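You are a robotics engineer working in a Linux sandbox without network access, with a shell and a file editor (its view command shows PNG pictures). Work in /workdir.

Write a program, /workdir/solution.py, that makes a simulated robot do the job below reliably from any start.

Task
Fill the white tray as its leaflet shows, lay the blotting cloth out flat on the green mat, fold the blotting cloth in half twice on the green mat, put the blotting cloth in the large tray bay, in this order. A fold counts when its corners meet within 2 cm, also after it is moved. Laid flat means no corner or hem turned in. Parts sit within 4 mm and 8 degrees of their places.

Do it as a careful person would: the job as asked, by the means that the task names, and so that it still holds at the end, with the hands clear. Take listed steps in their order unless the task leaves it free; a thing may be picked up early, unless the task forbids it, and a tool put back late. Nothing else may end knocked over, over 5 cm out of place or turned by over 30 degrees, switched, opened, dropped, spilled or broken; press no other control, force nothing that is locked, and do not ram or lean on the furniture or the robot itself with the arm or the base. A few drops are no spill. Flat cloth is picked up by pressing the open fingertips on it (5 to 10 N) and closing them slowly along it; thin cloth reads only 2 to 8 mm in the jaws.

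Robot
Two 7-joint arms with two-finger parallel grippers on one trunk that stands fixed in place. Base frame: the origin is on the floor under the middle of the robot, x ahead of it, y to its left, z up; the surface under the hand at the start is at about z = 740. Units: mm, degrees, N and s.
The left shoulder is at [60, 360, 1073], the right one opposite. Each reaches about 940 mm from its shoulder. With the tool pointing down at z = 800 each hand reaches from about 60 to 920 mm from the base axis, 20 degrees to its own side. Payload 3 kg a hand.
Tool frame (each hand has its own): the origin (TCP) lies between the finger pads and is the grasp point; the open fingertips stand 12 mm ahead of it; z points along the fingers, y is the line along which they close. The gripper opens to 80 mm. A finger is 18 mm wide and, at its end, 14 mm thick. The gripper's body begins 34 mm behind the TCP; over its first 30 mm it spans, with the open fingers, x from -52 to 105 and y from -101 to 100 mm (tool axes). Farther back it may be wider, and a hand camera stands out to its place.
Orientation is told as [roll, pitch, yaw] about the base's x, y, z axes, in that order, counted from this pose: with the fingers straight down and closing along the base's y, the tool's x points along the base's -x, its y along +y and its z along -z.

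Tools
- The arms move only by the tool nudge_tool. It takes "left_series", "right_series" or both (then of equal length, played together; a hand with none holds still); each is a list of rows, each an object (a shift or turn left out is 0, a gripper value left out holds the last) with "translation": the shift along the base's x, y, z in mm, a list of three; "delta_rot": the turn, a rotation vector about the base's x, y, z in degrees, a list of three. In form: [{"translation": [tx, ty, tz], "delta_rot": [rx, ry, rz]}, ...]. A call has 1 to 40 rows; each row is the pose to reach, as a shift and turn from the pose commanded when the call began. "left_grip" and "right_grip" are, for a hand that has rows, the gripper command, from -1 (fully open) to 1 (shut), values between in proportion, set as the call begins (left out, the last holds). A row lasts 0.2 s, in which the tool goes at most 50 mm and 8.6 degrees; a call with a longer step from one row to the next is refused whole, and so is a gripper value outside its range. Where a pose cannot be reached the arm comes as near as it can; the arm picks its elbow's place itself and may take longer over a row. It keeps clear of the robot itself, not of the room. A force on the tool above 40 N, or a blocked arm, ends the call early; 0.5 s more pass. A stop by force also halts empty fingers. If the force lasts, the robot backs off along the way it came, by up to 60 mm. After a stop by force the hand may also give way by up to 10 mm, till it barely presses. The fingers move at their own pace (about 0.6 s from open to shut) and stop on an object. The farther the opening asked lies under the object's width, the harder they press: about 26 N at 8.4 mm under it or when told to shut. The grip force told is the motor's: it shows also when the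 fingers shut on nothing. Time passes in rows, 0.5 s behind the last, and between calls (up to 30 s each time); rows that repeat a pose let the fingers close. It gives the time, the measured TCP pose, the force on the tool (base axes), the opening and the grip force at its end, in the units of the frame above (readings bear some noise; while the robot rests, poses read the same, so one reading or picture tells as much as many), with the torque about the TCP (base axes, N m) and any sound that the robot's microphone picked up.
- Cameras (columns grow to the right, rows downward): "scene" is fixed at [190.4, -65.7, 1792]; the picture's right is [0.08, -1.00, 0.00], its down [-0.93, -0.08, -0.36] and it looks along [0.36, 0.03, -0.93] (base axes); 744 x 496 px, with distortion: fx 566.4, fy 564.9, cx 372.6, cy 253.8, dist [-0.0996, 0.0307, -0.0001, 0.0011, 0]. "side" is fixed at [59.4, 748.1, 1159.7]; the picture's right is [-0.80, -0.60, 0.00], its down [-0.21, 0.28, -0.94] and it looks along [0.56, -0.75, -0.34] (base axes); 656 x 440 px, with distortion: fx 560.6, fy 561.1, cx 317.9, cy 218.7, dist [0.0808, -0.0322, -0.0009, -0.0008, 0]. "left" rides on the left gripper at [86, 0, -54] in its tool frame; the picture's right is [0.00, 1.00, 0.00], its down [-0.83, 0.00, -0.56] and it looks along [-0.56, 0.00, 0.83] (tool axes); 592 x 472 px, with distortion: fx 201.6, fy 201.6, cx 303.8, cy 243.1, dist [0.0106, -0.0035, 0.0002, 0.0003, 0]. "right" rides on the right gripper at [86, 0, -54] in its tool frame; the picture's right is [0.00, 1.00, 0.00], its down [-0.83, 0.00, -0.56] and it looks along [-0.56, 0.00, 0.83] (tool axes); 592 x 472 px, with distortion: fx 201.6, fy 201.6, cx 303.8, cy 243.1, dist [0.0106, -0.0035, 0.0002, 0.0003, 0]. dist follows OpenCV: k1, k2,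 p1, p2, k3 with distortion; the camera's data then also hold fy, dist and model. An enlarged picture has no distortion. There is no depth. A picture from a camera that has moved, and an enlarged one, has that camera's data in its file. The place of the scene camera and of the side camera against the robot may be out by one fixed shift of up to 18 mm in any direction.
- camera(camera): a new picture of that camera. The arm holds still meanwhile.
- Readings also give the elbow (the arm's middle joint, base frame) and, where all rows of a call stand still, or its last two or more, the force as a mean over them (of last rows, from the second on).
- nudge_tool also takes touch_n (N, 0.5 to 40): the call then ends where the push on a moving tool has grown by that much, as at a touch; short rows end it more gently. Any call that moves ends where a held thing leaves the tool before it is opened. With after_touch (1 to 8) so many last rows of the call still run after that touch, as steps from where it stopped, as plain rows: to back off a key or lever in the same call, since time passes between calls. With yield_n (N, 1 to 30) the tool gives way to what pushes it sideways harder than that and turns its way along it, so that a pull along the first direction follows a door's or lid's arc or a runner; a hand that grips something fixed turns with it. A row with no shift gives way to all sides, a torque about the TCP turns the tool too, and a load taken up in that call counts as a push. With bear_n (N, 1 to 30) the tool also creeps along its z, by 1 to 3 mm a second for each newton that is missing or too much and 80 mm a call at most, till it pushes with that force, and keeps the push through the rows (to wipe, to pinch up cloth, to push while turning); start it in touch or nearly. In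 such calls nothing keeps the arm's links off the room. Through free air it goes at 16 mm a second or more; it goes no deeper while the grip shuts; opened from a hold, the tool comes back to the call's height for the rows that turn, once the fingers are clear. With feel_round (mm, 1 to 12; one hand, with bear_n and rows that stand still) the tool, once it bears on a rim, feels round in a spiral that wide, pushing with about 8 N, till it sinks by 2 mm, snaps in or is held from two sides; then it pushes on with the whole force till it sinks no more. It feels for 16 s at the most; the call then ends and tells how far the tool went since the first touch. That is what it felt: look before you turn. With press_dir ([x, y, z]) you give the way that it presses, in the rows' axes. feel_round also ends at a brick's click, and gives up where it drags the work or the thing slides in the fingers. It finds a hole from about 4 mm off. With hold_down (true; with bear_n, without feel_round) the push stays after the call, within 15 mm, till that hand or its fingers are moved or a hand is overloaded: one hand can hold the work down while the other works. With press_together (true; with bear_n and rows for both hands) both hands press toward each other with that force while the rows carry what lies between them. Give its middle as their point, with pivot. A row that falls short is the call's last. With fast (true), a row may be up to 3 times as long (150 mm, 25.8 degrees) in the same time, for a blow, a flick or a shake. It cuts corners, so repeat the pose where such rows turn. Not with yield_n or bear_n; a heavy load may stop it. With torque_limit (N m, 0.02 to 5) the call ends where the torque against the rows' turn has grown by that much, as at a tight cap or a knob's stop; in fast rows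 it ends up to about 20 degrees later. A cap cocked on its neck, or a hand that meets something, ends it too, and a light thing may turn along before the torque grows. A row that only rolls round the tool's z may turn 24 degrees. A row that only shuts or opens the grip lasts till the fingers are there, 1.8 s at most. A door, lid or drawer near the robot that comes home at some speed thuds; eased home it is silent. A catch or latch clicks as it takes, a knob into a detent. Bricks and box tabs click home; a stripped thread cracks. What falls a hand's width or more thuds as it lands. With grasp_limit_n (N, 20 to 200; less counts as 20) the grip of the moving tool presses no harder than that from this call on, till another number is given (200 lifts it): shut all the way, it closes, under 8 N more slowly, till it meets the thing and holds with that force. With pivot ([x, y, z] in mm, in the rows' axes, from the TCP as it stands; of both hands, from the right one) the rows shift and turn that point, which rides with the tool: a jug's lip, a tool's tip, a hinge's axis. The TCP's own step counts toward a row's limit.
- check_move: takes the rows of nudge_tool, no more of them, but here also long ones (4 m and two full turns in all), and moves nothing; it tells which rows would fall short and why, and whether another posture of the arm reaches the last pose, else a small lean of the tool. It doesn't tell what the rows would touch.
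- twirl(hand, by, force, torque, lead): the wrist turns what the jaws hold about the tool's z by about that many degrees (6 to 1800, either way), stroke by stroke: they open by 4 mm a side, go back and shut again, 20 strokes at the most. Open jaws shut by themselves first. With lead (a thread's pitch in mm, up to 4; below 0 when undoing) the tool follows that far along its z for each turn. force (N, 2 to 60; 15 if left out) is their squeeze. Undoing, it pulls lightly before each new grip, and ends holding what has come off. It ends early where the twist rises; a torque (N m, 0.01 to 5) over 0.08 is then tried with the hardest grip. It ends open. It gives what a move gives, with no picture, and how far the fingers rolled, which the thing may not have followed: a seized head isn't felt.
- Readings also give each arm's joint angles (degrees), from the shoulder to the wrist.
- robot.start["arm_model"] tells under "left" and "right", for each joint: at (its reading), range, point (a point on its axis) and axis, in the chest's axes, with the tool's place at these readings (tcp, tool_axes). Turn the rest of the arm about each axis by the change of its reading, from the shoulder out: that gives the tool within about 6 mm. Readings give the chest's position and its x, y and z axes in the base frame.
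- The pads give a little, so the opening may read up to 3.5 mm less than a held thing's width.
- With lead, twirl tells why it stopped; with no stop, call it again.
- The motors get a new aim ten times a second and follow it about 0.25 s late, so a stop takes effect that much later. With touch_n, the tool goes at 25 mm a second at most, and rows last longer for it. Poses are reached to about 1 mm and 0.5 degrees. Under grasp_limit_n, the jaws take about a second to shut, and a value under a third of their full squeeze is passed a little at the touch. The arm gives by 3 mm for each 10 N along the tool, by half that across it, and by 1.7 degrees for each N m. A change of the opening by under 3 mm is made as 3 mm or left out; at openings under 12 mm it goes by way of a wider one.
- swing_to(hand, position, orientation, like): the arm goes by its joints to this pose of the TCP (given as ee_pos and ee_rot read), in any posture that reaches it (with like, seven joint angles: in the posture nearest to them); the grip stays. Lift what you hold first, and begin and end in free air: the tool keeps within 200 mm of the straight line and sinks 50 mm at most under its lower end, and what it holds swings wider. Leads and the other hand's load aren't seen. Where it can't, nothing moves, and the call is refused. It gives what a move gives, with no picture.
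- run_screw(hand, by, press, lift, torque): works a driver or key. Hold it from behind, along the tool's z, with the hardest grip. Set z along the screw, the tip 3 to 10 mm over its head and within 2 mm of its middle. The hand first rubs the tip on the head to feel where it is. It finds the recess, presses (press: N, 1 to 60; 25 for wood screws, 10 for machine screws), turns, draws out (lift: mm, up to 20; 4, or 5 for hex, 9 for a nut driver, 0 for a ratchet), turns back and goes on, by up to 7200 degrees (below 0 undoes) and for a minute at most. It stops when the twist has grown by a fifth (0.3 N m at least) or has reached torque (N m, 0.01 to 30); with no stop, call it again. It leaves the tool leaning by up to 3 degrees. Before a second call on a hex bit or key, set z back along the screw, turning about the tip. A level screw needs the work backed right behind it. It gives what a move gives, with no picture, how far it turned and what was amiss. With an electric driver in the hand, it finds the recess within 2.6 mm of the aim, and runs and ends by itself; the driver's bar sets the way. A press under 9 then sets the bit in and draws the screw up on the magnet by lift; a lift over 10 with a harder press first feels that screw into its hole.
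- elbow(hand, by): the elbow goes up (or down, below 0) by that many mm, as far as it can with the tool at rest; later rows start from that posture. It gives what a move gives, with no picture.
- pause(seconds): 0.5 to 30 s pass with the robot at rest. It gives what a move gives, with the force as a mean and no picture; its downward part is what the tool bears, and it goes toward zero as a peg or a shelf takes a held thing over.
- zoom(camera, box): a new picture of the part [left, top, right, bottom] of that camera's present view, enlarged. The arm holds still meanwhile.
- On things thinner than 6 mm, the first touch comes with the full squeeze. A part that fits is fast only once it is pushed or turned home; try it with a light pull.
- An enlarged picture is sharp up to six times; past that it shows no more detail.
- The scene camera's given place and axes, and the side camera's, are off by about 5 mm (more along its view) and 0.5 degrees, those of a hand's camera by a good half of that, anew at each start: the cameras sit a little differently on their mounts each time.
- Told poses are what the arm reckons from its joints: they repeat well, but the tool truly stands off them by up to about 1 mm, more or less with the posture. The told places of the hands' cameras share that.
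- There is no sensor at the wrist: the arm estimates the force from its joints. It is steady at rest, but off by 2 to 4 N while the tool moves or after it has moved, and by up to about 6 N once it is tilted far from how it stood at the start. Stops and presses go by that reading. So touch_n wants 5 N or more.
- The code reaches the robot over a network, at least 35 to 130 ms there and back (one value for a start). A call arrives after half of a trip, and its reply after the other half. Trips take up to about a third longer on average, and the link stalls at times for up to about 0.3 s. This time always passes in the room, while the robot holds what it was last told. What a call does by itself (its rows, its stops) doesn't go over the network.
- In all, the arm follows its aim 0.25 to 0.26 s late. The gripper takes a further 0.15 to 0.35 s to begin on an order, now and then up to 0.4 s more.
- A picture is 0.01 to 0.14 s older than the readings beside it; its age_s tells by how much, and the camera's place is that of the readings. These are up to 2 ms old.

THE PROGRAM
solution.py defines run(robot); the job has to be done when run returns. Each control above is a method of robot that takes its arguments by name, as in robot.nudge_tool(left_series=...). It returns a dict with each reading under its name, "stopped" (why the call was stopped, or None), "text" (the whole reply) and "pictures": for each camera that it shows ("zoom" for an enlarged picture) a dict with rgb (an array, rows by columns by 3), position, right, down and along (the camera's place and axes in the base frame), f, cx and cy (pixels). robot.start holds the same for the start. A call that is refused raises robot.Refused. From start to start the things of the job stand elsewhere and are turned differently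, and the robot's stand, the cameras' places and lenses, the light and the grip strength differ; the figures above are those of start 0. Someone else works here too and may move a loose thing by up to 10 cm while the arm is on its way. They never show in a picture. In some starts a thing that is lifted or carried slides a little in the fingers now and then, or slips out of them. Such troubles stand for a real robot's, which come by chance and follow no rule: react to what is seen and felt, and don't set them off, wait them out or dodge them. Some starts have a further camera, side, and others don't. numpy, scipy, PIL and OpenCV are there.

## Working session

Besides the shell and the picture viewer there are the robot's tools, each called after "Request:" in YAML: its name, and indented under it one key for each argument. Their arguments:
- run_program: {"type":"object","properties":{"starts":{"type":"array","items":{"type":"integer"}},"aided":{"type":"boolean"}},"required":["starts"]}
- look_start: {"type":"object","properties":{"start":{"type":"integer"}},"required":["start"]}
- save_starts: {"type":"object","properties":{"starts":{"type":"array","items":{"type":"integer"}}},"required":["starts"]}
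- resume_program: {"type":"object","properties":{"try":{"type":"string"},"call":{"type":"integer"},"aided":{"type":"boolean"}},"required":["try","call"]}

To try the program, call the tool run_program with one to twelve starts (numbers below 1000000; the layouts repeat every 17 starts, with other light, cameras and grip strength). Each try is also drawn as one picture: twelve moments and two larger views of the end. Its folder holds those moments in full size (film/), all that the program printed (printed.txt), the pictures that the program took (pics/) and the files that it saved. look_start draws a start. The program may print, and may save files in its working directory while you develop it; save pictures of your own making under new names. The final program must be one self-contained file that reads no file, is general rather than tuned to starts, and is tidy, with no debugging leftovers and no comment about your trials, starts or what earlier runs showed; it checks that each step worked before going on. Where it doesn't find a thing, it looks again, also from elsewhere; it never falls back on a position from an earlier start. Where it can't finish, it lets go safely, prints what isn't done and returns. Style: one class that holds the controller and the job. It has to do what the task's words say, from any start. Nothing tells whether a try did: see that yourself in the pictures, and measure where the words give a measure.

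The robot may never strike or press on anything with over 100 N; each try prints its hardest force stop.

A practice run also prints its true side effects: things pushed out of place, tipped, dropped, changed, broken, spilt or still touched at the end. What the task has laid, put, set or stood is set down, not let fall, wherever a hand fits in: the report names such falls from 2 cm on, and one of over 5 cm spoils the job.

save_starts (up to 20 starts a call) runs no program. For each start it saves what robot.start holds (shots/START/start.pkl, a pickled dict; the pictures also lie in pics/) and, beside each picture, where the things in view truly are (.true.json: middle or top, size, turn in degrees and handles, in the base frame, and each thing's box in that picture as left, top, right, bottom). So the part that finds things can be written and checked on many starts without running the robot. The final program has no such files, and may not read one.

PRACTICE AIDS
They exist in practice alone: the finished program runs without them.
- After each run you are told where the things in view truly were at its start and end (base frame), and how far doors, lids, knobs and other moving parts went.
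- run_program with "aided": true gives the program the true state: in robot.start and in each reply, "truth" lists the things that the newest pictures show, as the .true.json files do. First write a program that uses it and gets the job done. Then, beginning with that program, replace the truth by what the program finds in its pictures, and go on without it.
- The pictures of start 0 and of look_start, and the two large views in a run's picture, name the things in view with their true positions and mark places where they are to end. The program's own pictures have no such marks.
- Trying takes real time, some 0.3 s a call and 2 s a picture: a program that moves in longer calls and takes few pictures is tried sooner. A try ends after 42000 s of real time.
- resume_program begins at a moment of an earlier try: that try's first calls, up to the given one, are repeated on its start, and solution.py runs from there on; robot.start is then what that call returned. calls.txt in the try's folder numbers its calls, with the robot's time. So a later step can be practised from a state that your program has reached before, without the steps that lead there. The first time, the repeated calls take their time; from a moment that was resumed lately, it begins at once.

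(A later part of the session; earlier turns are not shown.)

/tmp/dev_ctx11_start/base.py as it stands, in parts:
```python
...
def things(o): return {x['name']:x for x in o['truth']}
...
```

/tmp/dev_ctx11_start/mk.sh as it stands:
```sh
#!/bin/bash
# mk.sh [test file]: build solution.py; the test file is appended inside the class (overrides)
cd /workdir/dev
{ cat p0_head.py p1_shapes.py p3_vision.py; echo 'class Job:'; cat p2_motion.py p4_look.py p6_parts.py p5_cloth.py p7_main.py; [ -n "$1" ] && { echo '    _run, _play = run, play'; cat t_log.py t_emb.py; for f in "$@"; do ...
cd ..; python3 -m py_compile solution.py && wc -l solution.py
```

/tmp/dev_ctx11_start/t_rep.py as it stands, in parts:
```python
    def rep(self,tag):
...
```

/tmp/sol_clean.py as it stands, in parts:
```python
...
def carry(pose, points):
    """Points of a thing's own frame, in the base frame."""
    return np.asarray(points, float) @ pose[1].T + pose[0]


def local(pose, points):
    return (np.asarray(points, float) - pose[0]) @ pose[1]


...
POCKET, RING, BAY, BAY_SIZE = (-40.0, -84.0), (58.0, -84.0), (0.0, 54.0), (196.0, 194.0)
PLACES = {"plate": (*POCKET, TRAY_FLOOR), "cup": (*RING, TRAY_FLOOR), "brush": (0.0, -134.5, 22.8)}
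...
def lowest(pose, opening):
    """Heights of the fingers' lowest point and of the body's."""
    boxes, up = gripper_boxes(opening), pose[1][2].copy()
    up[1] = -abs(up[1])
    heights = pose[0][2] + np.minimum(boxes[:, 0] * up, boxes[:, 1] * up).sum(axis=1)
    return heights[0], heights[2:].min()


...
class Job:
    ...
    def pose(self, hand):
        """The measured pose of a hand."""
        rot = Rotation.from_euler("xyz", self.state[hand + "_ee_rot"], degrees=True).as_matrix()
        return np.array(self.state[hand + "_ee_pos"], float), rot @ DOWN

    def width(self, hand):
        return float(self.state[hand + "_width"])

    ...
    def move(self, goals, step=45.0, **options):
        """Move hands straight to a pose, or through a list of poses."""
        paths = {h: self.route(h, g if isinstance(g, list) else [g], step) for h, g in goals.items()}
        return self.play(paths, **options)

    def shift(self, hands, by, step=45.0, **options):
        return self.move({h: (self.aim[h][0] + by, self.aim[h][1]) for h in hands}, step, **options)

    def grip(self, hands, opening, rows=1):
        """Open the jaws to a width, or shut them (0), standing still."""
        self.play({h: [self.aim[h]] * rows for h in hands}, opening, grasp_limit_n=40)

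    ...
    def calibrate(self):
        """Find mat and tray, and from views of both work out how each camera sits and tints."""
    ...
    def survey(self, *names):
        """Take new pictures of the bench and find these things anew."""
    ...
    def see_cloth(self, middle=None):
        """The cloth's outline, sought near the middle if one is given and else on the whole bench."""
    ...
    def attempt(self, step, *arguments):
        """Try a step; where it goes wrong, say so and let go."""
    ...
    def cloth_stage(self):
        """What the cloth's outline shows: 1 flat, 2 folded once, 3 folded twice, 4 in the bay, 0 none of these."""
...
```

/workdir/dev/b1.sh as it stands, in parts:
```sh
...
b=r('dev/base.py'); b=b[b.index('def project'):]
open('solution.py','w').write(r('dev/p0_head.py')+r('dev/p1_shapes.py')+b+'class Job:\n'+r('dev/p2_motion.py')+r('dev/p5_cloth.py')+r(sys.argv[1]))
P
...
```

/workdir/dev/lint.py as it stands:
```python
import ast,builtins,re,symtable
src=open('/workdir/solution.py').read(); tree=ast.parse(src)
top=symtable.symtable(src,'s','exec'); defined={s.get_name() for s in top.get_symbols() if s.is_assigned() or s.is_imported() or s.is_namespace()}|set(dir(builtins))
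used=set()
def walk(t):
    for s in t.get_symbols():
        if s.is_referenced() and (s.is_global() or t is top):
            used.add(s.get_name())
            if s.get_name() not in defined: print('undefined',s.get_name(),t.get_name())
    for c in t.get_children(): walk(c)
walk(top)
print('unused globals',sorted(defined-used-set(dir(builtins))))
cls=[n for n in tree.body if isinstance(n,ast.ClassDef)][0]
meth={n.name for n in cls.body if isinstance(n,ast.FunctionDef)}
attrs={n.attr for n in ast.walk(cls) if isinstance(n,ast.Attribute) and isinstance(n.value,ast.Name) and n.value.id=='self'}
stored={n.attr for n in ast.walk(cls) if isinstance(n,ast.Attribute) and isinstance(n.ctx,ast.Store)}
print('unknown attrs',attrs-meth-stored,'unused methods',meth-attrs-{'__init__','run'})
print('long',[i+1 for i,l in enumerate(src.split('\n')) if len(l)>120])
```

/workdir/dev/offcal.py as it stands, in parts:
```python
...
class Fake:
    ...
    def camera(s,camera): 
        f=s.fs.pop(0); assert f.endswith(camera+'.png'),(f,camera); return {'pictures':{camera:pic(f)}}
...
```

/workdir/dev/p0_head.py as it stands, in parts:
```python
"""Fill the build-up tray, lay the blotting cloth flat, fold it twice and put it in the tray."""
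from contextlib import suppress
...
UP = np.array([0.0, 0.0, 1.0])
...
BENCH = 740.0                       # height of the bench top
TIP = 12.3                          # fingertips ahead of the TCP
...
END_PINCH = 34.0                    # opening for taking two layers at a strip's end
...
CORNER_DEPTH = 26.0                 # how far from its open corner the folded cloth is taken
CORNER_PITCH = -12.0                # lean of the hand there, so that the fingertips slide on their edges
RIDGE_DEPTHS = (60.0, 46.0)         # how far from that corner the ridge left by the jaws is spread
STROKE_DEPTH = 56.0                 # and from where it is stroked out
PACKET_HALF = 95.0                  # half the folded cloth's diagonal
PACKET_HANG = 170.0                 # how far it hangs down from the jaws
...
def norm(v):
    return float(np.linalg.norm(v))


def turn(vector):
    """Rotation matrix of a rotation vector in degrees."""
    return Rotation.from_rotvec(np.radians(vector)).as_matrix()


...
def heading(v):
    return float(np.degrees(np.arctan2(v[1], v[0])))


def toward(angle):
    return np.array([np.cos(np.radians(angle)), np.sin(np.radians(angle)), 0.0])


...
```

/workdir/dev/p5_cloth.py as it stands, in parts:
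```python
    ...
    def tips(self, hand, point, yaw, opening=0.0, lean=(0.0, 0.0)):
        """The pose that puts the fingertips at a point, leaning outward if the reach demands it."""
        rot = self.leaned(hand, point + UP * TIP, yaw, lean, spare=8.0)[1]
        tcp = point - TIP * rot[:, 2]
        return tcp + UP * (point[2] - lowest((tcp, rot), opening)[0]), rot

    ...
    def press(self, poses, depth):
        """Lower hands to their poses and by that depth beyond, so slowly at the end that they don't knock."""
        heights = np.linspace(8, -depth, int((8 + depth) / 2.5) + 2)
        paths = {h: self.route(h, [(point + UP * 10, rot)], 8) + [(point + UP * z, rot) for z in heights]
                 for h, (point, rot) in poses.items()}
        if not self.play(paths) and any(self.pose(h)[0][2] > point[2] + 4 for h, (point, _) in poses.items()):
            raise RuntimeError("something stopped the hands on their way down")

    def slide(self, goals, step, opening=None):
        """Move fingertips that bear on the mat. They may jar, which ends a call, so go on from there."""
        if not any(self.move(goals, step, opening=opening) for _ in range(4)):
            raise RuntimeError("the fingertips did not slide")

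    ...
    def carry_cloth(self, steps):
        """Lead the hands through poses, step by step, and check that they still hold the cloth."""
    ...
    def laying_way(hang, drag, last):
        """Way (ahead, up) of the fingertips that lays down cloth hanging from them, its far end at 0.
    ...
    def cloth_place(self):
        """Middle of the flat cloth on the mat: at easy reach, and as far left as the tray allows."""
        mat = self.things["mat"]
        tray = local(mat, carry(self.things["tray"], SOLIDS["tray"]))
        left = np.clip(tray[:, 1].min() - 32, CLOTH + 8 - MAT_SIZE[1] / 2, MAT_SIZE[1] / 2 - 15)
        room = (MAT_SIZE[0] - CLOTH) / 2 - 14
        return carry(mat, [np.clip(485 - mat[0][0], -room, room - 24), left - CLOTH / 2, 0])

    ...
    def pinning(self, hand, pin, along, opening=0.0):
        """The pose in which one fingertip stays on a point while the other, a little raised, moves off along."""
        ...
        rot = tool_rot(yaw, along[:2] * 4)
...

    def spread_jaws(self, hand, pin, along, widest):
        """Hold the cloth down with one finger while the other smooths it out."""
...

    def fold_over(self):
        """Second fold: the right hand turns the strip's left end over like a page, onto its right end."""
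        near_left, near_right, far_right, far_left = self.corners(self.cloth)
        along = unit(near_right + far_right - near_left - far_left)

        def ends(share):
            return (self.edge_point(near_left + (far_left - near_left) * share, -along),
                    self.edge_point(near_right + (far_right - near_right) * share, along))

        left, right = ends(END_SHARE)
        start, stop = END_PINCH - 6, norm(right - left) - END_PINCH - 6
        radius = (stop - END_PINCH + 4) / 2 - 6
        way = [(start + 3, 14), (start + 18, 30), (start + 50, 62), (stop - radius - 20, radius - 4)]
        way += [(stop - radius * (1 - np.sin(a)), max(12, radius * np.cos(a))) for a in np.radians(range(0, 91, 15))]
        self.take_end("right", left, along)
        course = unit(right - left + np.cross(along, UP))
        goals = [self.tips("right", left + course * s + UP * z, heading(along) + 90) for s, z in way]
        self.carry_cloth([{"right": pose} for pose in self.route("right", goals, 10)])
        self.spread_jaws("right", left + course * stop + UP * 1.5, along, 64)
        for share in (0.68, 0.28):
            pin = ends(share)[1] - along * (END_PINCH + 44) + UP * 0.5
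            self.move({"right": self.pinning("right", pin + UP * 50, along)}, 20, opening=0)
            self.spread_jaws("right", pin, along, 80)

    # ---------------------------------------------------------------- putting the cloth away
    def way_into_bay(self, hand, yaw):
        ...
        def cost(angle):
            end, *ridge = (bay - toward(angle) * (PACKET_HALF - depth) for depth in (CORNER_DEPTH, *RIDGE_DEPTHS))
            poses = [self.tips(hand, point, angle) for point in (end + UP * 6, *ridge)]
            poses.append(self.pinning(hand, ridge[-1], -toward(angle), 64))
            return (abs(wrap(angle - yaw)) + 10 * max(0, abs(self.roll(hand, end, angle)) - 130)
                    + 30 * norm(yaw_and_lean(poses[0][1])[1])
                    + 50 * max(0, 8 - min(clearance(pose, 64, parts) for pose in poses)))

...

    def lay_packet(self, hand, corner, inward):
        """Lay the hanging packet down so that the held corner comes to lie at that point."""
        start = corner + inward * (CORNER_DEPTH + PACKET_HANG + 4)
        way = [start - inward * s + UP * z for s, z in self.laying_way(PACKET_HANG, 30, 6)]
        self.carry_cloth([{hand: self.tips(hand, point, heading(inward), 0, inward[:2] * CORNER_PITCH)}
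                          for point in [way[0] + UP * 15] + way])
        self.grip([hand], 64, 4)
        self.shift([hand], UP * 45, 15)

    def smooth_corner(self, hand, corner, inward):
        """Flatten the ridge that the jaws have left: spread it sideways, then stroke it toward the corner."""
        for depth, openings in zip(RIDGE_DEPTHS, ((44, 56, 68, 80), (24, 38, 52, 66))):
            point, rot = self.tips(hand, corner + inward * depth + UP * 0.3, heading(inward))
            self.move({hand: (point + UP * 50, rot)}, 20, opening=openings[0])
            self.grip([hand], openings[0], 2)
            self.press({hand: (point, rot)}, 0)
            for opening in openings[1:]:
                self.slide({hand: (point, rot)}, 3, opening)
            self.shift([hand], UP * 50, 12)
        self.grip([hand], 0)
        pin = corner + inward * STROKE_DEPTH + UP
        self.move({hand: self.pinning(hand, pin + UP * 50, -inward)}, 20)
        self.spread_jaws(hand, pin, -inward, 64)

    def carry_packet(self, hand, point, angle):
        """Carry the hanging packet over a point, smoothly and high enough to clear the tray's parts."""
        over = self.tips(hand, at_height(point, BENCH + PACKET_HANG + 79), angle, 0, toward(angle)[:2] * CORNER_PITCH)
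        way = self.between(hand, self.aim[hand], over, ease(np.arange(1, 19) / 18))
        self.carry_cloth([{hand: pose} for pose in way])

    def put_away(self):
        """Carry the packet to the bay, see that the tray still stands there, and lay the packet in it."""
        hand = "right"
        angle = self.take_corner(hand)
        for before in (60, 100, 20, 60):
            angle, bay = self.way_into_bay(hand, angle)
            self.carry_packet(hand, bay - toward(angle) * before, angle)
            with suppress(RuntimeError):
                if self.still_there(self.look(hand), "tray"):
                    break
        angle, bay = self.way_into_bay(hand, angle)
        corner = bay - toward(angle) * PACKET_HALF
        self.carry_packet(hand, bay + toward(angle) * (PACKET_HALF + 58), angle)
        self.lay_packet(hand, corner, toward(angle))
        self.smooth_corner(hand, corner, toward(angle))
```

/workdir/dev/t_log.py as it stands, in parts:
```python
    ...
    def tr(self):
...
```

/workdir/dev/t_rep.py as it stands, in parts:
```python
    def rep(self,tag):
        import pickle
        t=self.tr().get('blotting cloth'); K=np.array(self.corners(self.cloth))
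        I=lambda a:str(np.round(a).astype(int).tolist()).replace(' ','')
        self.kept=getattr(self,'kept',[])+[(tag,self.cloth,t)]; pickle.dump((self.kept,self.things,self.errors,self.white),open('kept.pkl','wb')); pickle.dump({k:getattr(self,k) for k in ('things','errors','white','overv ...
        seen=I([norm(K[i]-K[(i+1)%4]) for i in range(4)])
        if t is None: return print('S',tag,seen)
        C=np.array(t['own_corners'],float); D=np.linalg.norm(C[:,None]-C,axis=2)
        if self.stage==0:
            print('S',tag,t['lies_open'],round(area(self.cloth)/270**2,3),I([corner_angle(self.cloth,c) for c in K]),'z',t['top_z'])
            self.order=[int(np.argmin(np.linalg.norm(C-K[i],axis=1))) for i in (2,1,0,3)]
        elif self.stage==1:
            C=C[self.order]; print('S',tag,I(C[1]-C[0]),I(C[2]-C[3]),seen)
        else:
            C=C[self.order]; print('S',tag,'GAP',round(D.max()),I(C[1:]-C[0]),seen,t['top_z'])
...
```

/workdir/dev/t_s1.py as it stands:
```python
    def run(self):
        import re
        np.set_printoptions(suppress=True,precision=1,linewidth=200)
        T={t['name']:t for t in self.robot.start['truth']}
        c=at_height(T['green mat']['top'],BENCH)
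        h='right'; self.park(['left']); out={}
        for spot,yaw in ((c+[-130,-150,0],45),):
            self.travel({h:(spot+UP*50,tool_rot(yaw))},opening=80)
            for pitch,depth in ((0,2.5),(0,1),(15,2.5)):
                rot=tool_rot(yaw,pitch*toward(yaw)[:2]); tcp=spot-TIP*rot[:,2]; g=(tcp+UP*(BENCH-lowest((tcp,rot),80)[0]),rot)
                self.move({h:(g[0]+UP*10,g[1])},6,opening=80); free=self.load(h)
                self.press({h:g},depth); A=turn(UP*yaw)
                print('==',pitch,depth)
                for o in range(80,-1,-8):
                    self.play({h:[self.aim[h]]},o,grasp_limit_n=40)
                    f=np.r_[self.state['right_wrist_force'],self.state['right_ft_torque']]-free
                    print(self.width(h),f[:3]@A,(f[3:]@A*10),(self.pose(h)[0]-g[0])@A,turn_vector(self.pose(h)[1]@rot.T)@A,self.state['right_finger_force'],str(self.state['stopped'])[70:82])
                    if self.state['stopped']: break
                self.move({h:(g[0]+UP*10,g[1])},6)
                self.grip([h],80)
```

View /tmp/m.png

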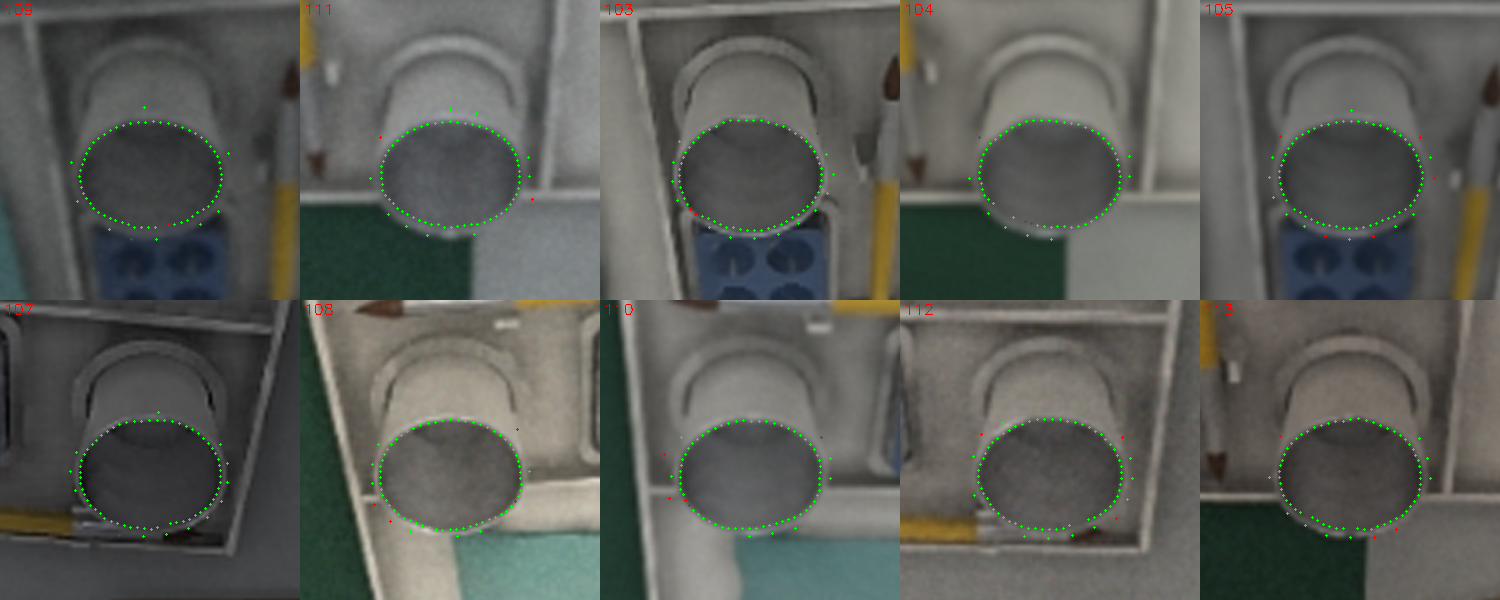

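```bash
cd /workdir; cat > /tmp/a9.py <<'E'
import sys; sys.path.insert(0,'/workdir/dev')
import glob,cv2,numpy as np,json
ims=[]
for s in (0,3,7,13,2,5):
    d=f'/workdir/runs/079_start{s}'
    fs=sorted(glob.glob(d+'/pics/*.png'))
    i=[i for i,f in enumerate(fs[:-7]) if i>12 and f.endswith('zoom.png') and all(g.endswith('right.png') for g in fs[i+1:i+7])][0]
    im=cv2.imread(fs[i]); b,g,r=[im[...,j].astype(float) for j in range(3)]
    m=(((g-r)>15)&(b>0.85*g)&(g>np.percentile(g,50))).astype(np.uint8); m=cv2.morphologyEx(m,cv2.MORPH_OPEN,np.ones((5,5))); cs=cv2.findContours(m,0,1)[0]
    c=max(cs,key=cv2.contourArea); x,y,w,h=cv2.boundingRect(c); cx,cy=x+w//2,y+h//2
    kk=240/max(w,h); M=np.array([[kk,0,150-kk*cx],[0,kk,150-kk*cy]])
    o=cv2.warpAffine(im,M,(300,300),flags=cv2.INTER_CUBIC); o=np.clip(o*(190./np.percentile(o,90)),0,255).astype(np.uint8)
    h=cv2.imread(fs[i+1])[150:450,150:450]; h=np.clip(h*(190./np.percentile(h,90)),0,255).astype(np.uint8)
    cv2.putText(o,str(s),(3,14),0,.5,(0,0,255),1); ims.append(np.vstack([o,h]))
cv2.imwrite('/tmp/m2.png',np.hstack(ims))
E
python3 /tmp/a9.py
```

```text
Traceback (most recent call last):
  File "/tmp/a9.py", line 7, in <module>
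    i=[i for i,f in enumerate(fs[:-7]) if i>12 and f.endswith('zoom.png') and all(g.endswith('right.png') for g in fs[i+1:i+7])][0]
      ~~~~~~~~~~~~~~~~~~~~~~~~~~~~~~~~~~~~~~~~~~~~~~~~~~~~~~~~~~~~~~~~~~~~~~~~~~~~~~~~~~~~~~~~~~~~~~~~~~~~~~~~~~~~~~~~~~~~~~~~~~^^^
IndexError: list index out of range
```

View /tmp/m2.png

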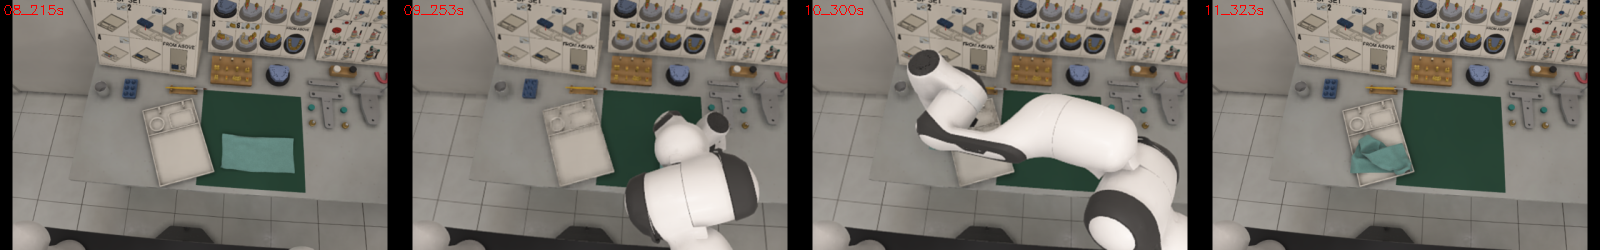

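```bash
cd /workdir; rm -f /tmp/m.png /tmp/m2.png; for s in 0 3 7 13 2 5; do ls runs/079_start$s/pics/*.png | tail -26 | xargs -n1 basename | sed 's/.png//' | tr '\n' ' '; echo; done
```

```text
146_zoom 147_scene 149_right 185_zoom 186_scene 188_right 199_right 204_right 209_right 214_right 218_right 224_right 233_right 237_zoom 238_scene 240_right 251_right 253_right 258_right 262_right 268_right 272_right 277_right 287_right 290_zoom 291_scene 
053_zoom 054_zoom 055_zoom 056_zoom 061_right 062_left 095_zoom 096_zoom 097_scene 100_right 101_left 111_zoom 114_right 163_zoom 164_scene 166_right 177_right 183_right 187_right 193_right 197_right 203_right 212_right 214_zoom 215_scene 217_right 
103_right 104_left 115_zoom 117_right 153_zoom 154_scene 156_right 167_right 173_right 177_right 183_right 187_right 192_right 202_right 206_zoom 207_scene 209_right 220_right 225_right 230_right 235_right 239_right 244_right 254_right 257_zoom 258_scene 
157_left 166_zoom 167_scene 169_right 205_zoom 206_scene 208_right 219_right 224_right 228_right 234_right 238_right 243_right 253_right 256_zoom 257_scene 259_right 269_right 275_right 279_right 284_right 288_right 294_right 303_right 307_zoom 308_scene 
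113_right 114_left 123_zoom 126_right 161_zoom 162_scene 164_right 175_right 181_right 185_right 190_right 195_right 200_right 210_right 213_zoom 214_scene 216_right 227_right 233_right 237_right 242_right 246_right 252_right 261_right 265_zoom 266_scene 
083_right 084_left 094_zoom 097_right 132_zoom 133_scene 135_right 146_right 152_right 156_right 162_right 166_right 172_right 182_right 185_zoom 186_scene 188_right 199_right 204_right 209_right 214_right 218_right 224_right 233_right 237_zoom 238_scene 
```

```bash
cd /workdir; sed -i 's/^    i=\[i for.*/    i=[i for i,f in enumerate(fs[:-8]) if i>12 and f.endswith("zoom.png") and all(g.endswith("right.png") for g in fs[i+2:i+8])][0]/; s/fs\[i+1\])\[150/fs[i+2])[150/' /tmp/a9.py; python3 /tmp/a9.py && echo ok
```

```text
ok
```

View /tmp/m2.png

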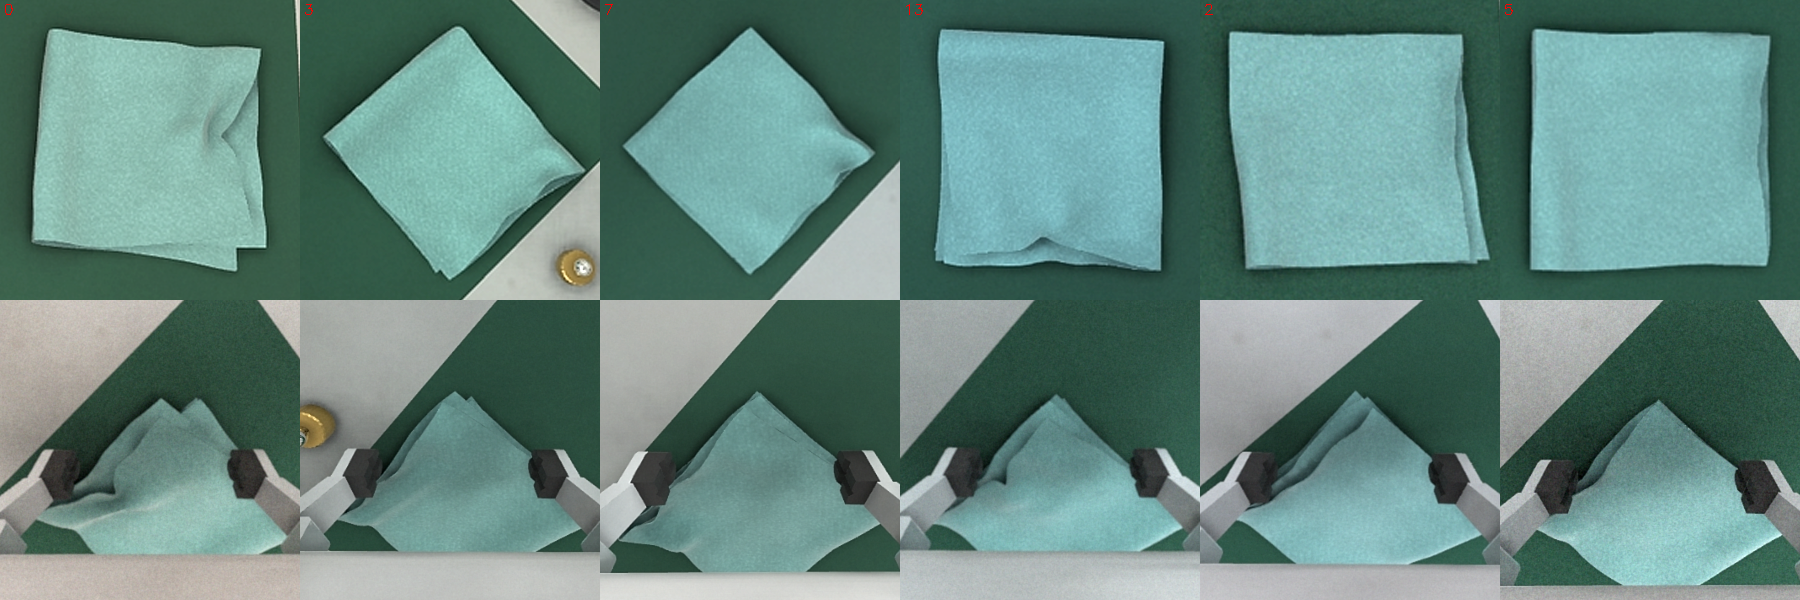

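```bash
cd /workdir; cp -r dev dev_bak_ctx15; python3 - <<'E'
p='dev/p5_cloth.py'; s=open(p).read()
a=s.index('    def lay_packet('); b=s.index('    def carry_packet(')
s=s[:a]+'''    def lay_packet(self, hand, corner, inward):
        """Lay the hanging packet down so that the held corner comes to lie at that point.

        The hand lands going backward, so that the lowest layer's drooping tip trails and is not tucked under.
        """
        start = corner + inward * (CORNER_DEPTH + PACKET_HANG + 4)
        landing = [(PACKET_HANG + s, z) for s, z in ((14, 12), (19, 8), (16, 4), (10, 2), (4, 2))]
        way = [start - inward * s + UP * z for s, z in self.laying_way(PACKET_HANG, 30, 18) + landing]
        self.carry_cloth([{hand: self.tips(hand, point, heading(inward), 0, inward[:2] * CORNER_PITCH)}
                          for point in [way[0] + UP * 5] + way])
        self.grip([hand], 64, 4)
        self.shift([hand], UP * 45, 15)

    def smooth_corner(self, hand, corner, inward):
        """Flatten the ridge that the jaws have left: spread it sideways, then stroke it toward the corner."""
        point, rot = self.tips(hand, corner + inward * RIDGE_DEPTH + UP * 0.3, heading(inward))
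        self.move({hand: (point + UP * 50, rot)}, 20, opening=44)
        self.press({hand: (point, rot)}, 0)
        for back, opening in ((5, 56), (10, 68), (15, 80)):
            self.slide({hand: (point + inward * back, rot)}, 2, opening)
        self.shift([hand], UP * 50, 12)
        self.stroke(hand, corner + inward * (RIDGE_DEPTH + 10) + UP, -inward, 64)

'''+s[b:]
s=s.replace('''    def fold_over(self):''','''    def stroke(self, hand, pin, along, widest):
        """Shut the jaws over a point of the cloth, and smooth it out from there."""
        self.move({hand: [self.aim[hand]] * 3 + [self.pinning(hand, pin + UP * 50, along)]}, 20, opening=0)
        self.spread_jaws(hand, pin, along, widest)

    def fold_over(self):''')
s=s.replace('''            pin = ends(share)[1] - along * (END_PINCH + 44) + UP * 0.5
            self.move({"right": self.pinning("right", pin + UP * 50, along)}, 20, opening=0)
            self.spread_jaws("right", pin, along, 80)
''','''            self.stroke("right", ends(share)[1] - along * (END_PINCH + 44) + UP * 0.5, along, 80)
        self.stroke("right", ends(0.74)[1] - along * 24 + UP * 0.5, np.cross(along, UP), 80)
''')
s=s.replace('''            end, *ridge = (bay - toward(angle) * (PACKET_HALF - depth) for depth in (CORNER_DEPTH, *RIDGE_DEPTHS))
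            poses = [self.tips(hand, point, angle) for point in (end + UP * 6, *ridge)]
            poses.append(self.pinning(hand, ridge[-1], -toward(angle), 64))
''','''            end, ridge = (bay - toward(angle) * (PACKET_HALF - depth) for depth in (CORNER_DEPTH - 8, RIDGE_DEPTH + 7))
            poses = (self.tips(hand, end + UP * 2, angle), self.tips(hand, ridge, angle),
                     self.pinning(hand, ridge, -toward(angle), 64))
''')
s=s.replace('''        corner = bay - toward(angle) * PACKET_HALF
''','''        corner = bay - toward(angle) * (PACKET_HALF + 8)
''')
s=s.replace('(PACKET_HALF + 58)','(PACKET_HALF + 50)')
open(p,'w').write(s)
p='dev/p0_head.py'; s=open(p).read()
s=s.replace('''RIDGE_DEPTHS = (60.0, 46.0)         # how far from that corner the ridge left by the jaws is spread
STROKE_DEPTH = 56.0                 # and from where it is stroked out
''','''RIDGE_DEPTH = 58.0                  # how far from that corner the ridge left by the jaws is spread
''')
open(p,'w').write(s)
E
python3 -c "
import numpy as np; print(np.cross([0,-1,0],[0,0,1]))"
cat > dev/t_v12.py <<'E'
    def sub(self,tag,origin=None,hand='right'):
        r=self.robot.camera(camera=hand); t={t['name']:t for t in r.get('truth',[])}.get('blotting cloth') or self.tr().get('blotting cloth')
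        if t is None: return
        C=np.array(t['own_corners'],float)[self.order]
        p,r=self.pose(hand); L=(C-carry((p,r),[0,0,TIP]))@r*[1,1,-1] if origin is None else C-C[0] if isinstance(origin,int) else local(origin,C)
        I=lambda a:str(np.round(a).astype(int).tolist()).replace(' ','')
        with open('sub.txt','a') as f: print(tag,round(np.linalg.norm(C[:,None]-C,axis=2).max()),I(L),round(lowest((p,r),0)[0]-BENCH,1),self.width(hand),self.state['right_wrist_force'][2],file=f)
        self.C=C
    def stroke(self, hand, pin, along, widest):
        if self.stage==2 and abs(along[0])>.7: self.sub('m0',0)
        self.move({hand: [self.aim[hand]] * 3 + [self.pinning(hand, pin + UP * 50, along)]}, 20, opening=0)
        self.spread_jaws(hand, pin, along, widest)
        if self.stage==2 and abs(along[0])>.7: self.sub('m1',0)
    def lay_packet(self, hand, corner, inward):
        start = corner + inward * (CORNER_DEPTH + PACKET_HANG + 4)
        landing = [(PACKET_HANG + s, z) for s, z in ((14, 12), (19, 8), (16, 4), (10, 2), (4, 2))]
        way = [start - inward * s + UP * z for s, z in self.laying_way(PACKET_HANG, 30, 18) + landing]
        self.sub('up')
        self.carry_cloth([{hand: self.tips(hand, point, heading(inward), 0, inward[:2] * CORNER_PITCH)}
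                          for point in [way[0] + UP * 5] + way])
        self.sub('low')
        self.grip([hand], 64, 4)
        self.shift([hand], UP * 45, 15)
    def smooth_corner(self, hand, corner, inward):
        O=(corner+inward*26,turn(UP*(heading(inward)+180)))
        self.sub('rel',O)
        point, rot = self.tips(hand, corner + inward * RIDGE_DEPTH + UP * 0.3, heading(inward))
        self.move({hand: (point + UP * 50, rot)}, 20, opening=44)
        self.press({hand: (point, rot)}, 0)
        for back, opening in ((5, 56), (10, 68), (15, 80)):
            self.slide({hand: (point + inward * back, rot)}, 2, opening)
        self.shift([hand], UP * 50, 12)
        self.sub('off',O)
        self.stroke(hand, corner + inward * (RIDGE_DEPTH + 10) + UP, -inward, 64)
        self.sub('end',O)
    def run(self):
        import traceback
        self.fill_tray=lambda *a:None
        try:
            self.calibrate(); self.survey('tray','leaflet','rest',*PLACES); self.see_cloth()
            for self.stage,step in enumerate((self.spread_cloth,self.fold_across,self.fold_over,self.put_away)):
                self.attempt(step); self.see_cloth(carry(self.things["tray"], [*BAY, 0]) if self.stage == 3 else self.cloth_place())
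                if self.stage!=1: self.rep(self.cloth_stage())
                if self.cloth_stage()!=self.stage+1: return
        except Exception as e:
            print(traceback.format_exc()[-400:] if not isinstance(e,RuntimeError) else e)
E
bash dev/mk.sh; python3 dev/lint.py; python3 dev/mock.py | head -4; bash dev/mk.sh dev/t_rep.py dev/t_v12.py
```

```text
[-1  0  0]
1610 solution.py
unused globals ['run']
unknown attrs set() unused methods set()
long []
_start0 -24.0 {'right': 52, 'left': 9, 'put': {'right': 47, 'left': 223}} 425 2 False False [True, True, True]
_start1 -24.0 {'right': 75, 'left': 9, 'put': {'right': 6, 'left': 256}} 52 2 False False [True, True, True]
start11 -24.0 {'right': 50, 'left': 8, 'put': {'right': 6, 'left': 71}} 44 2 False False [True, True, True]
start12 -24.0 {'right': 45, 'left': 9, 'put': {'right': 5, 'left': 353}} 398 2 False False [True, True, True]
1720 solution.py
```

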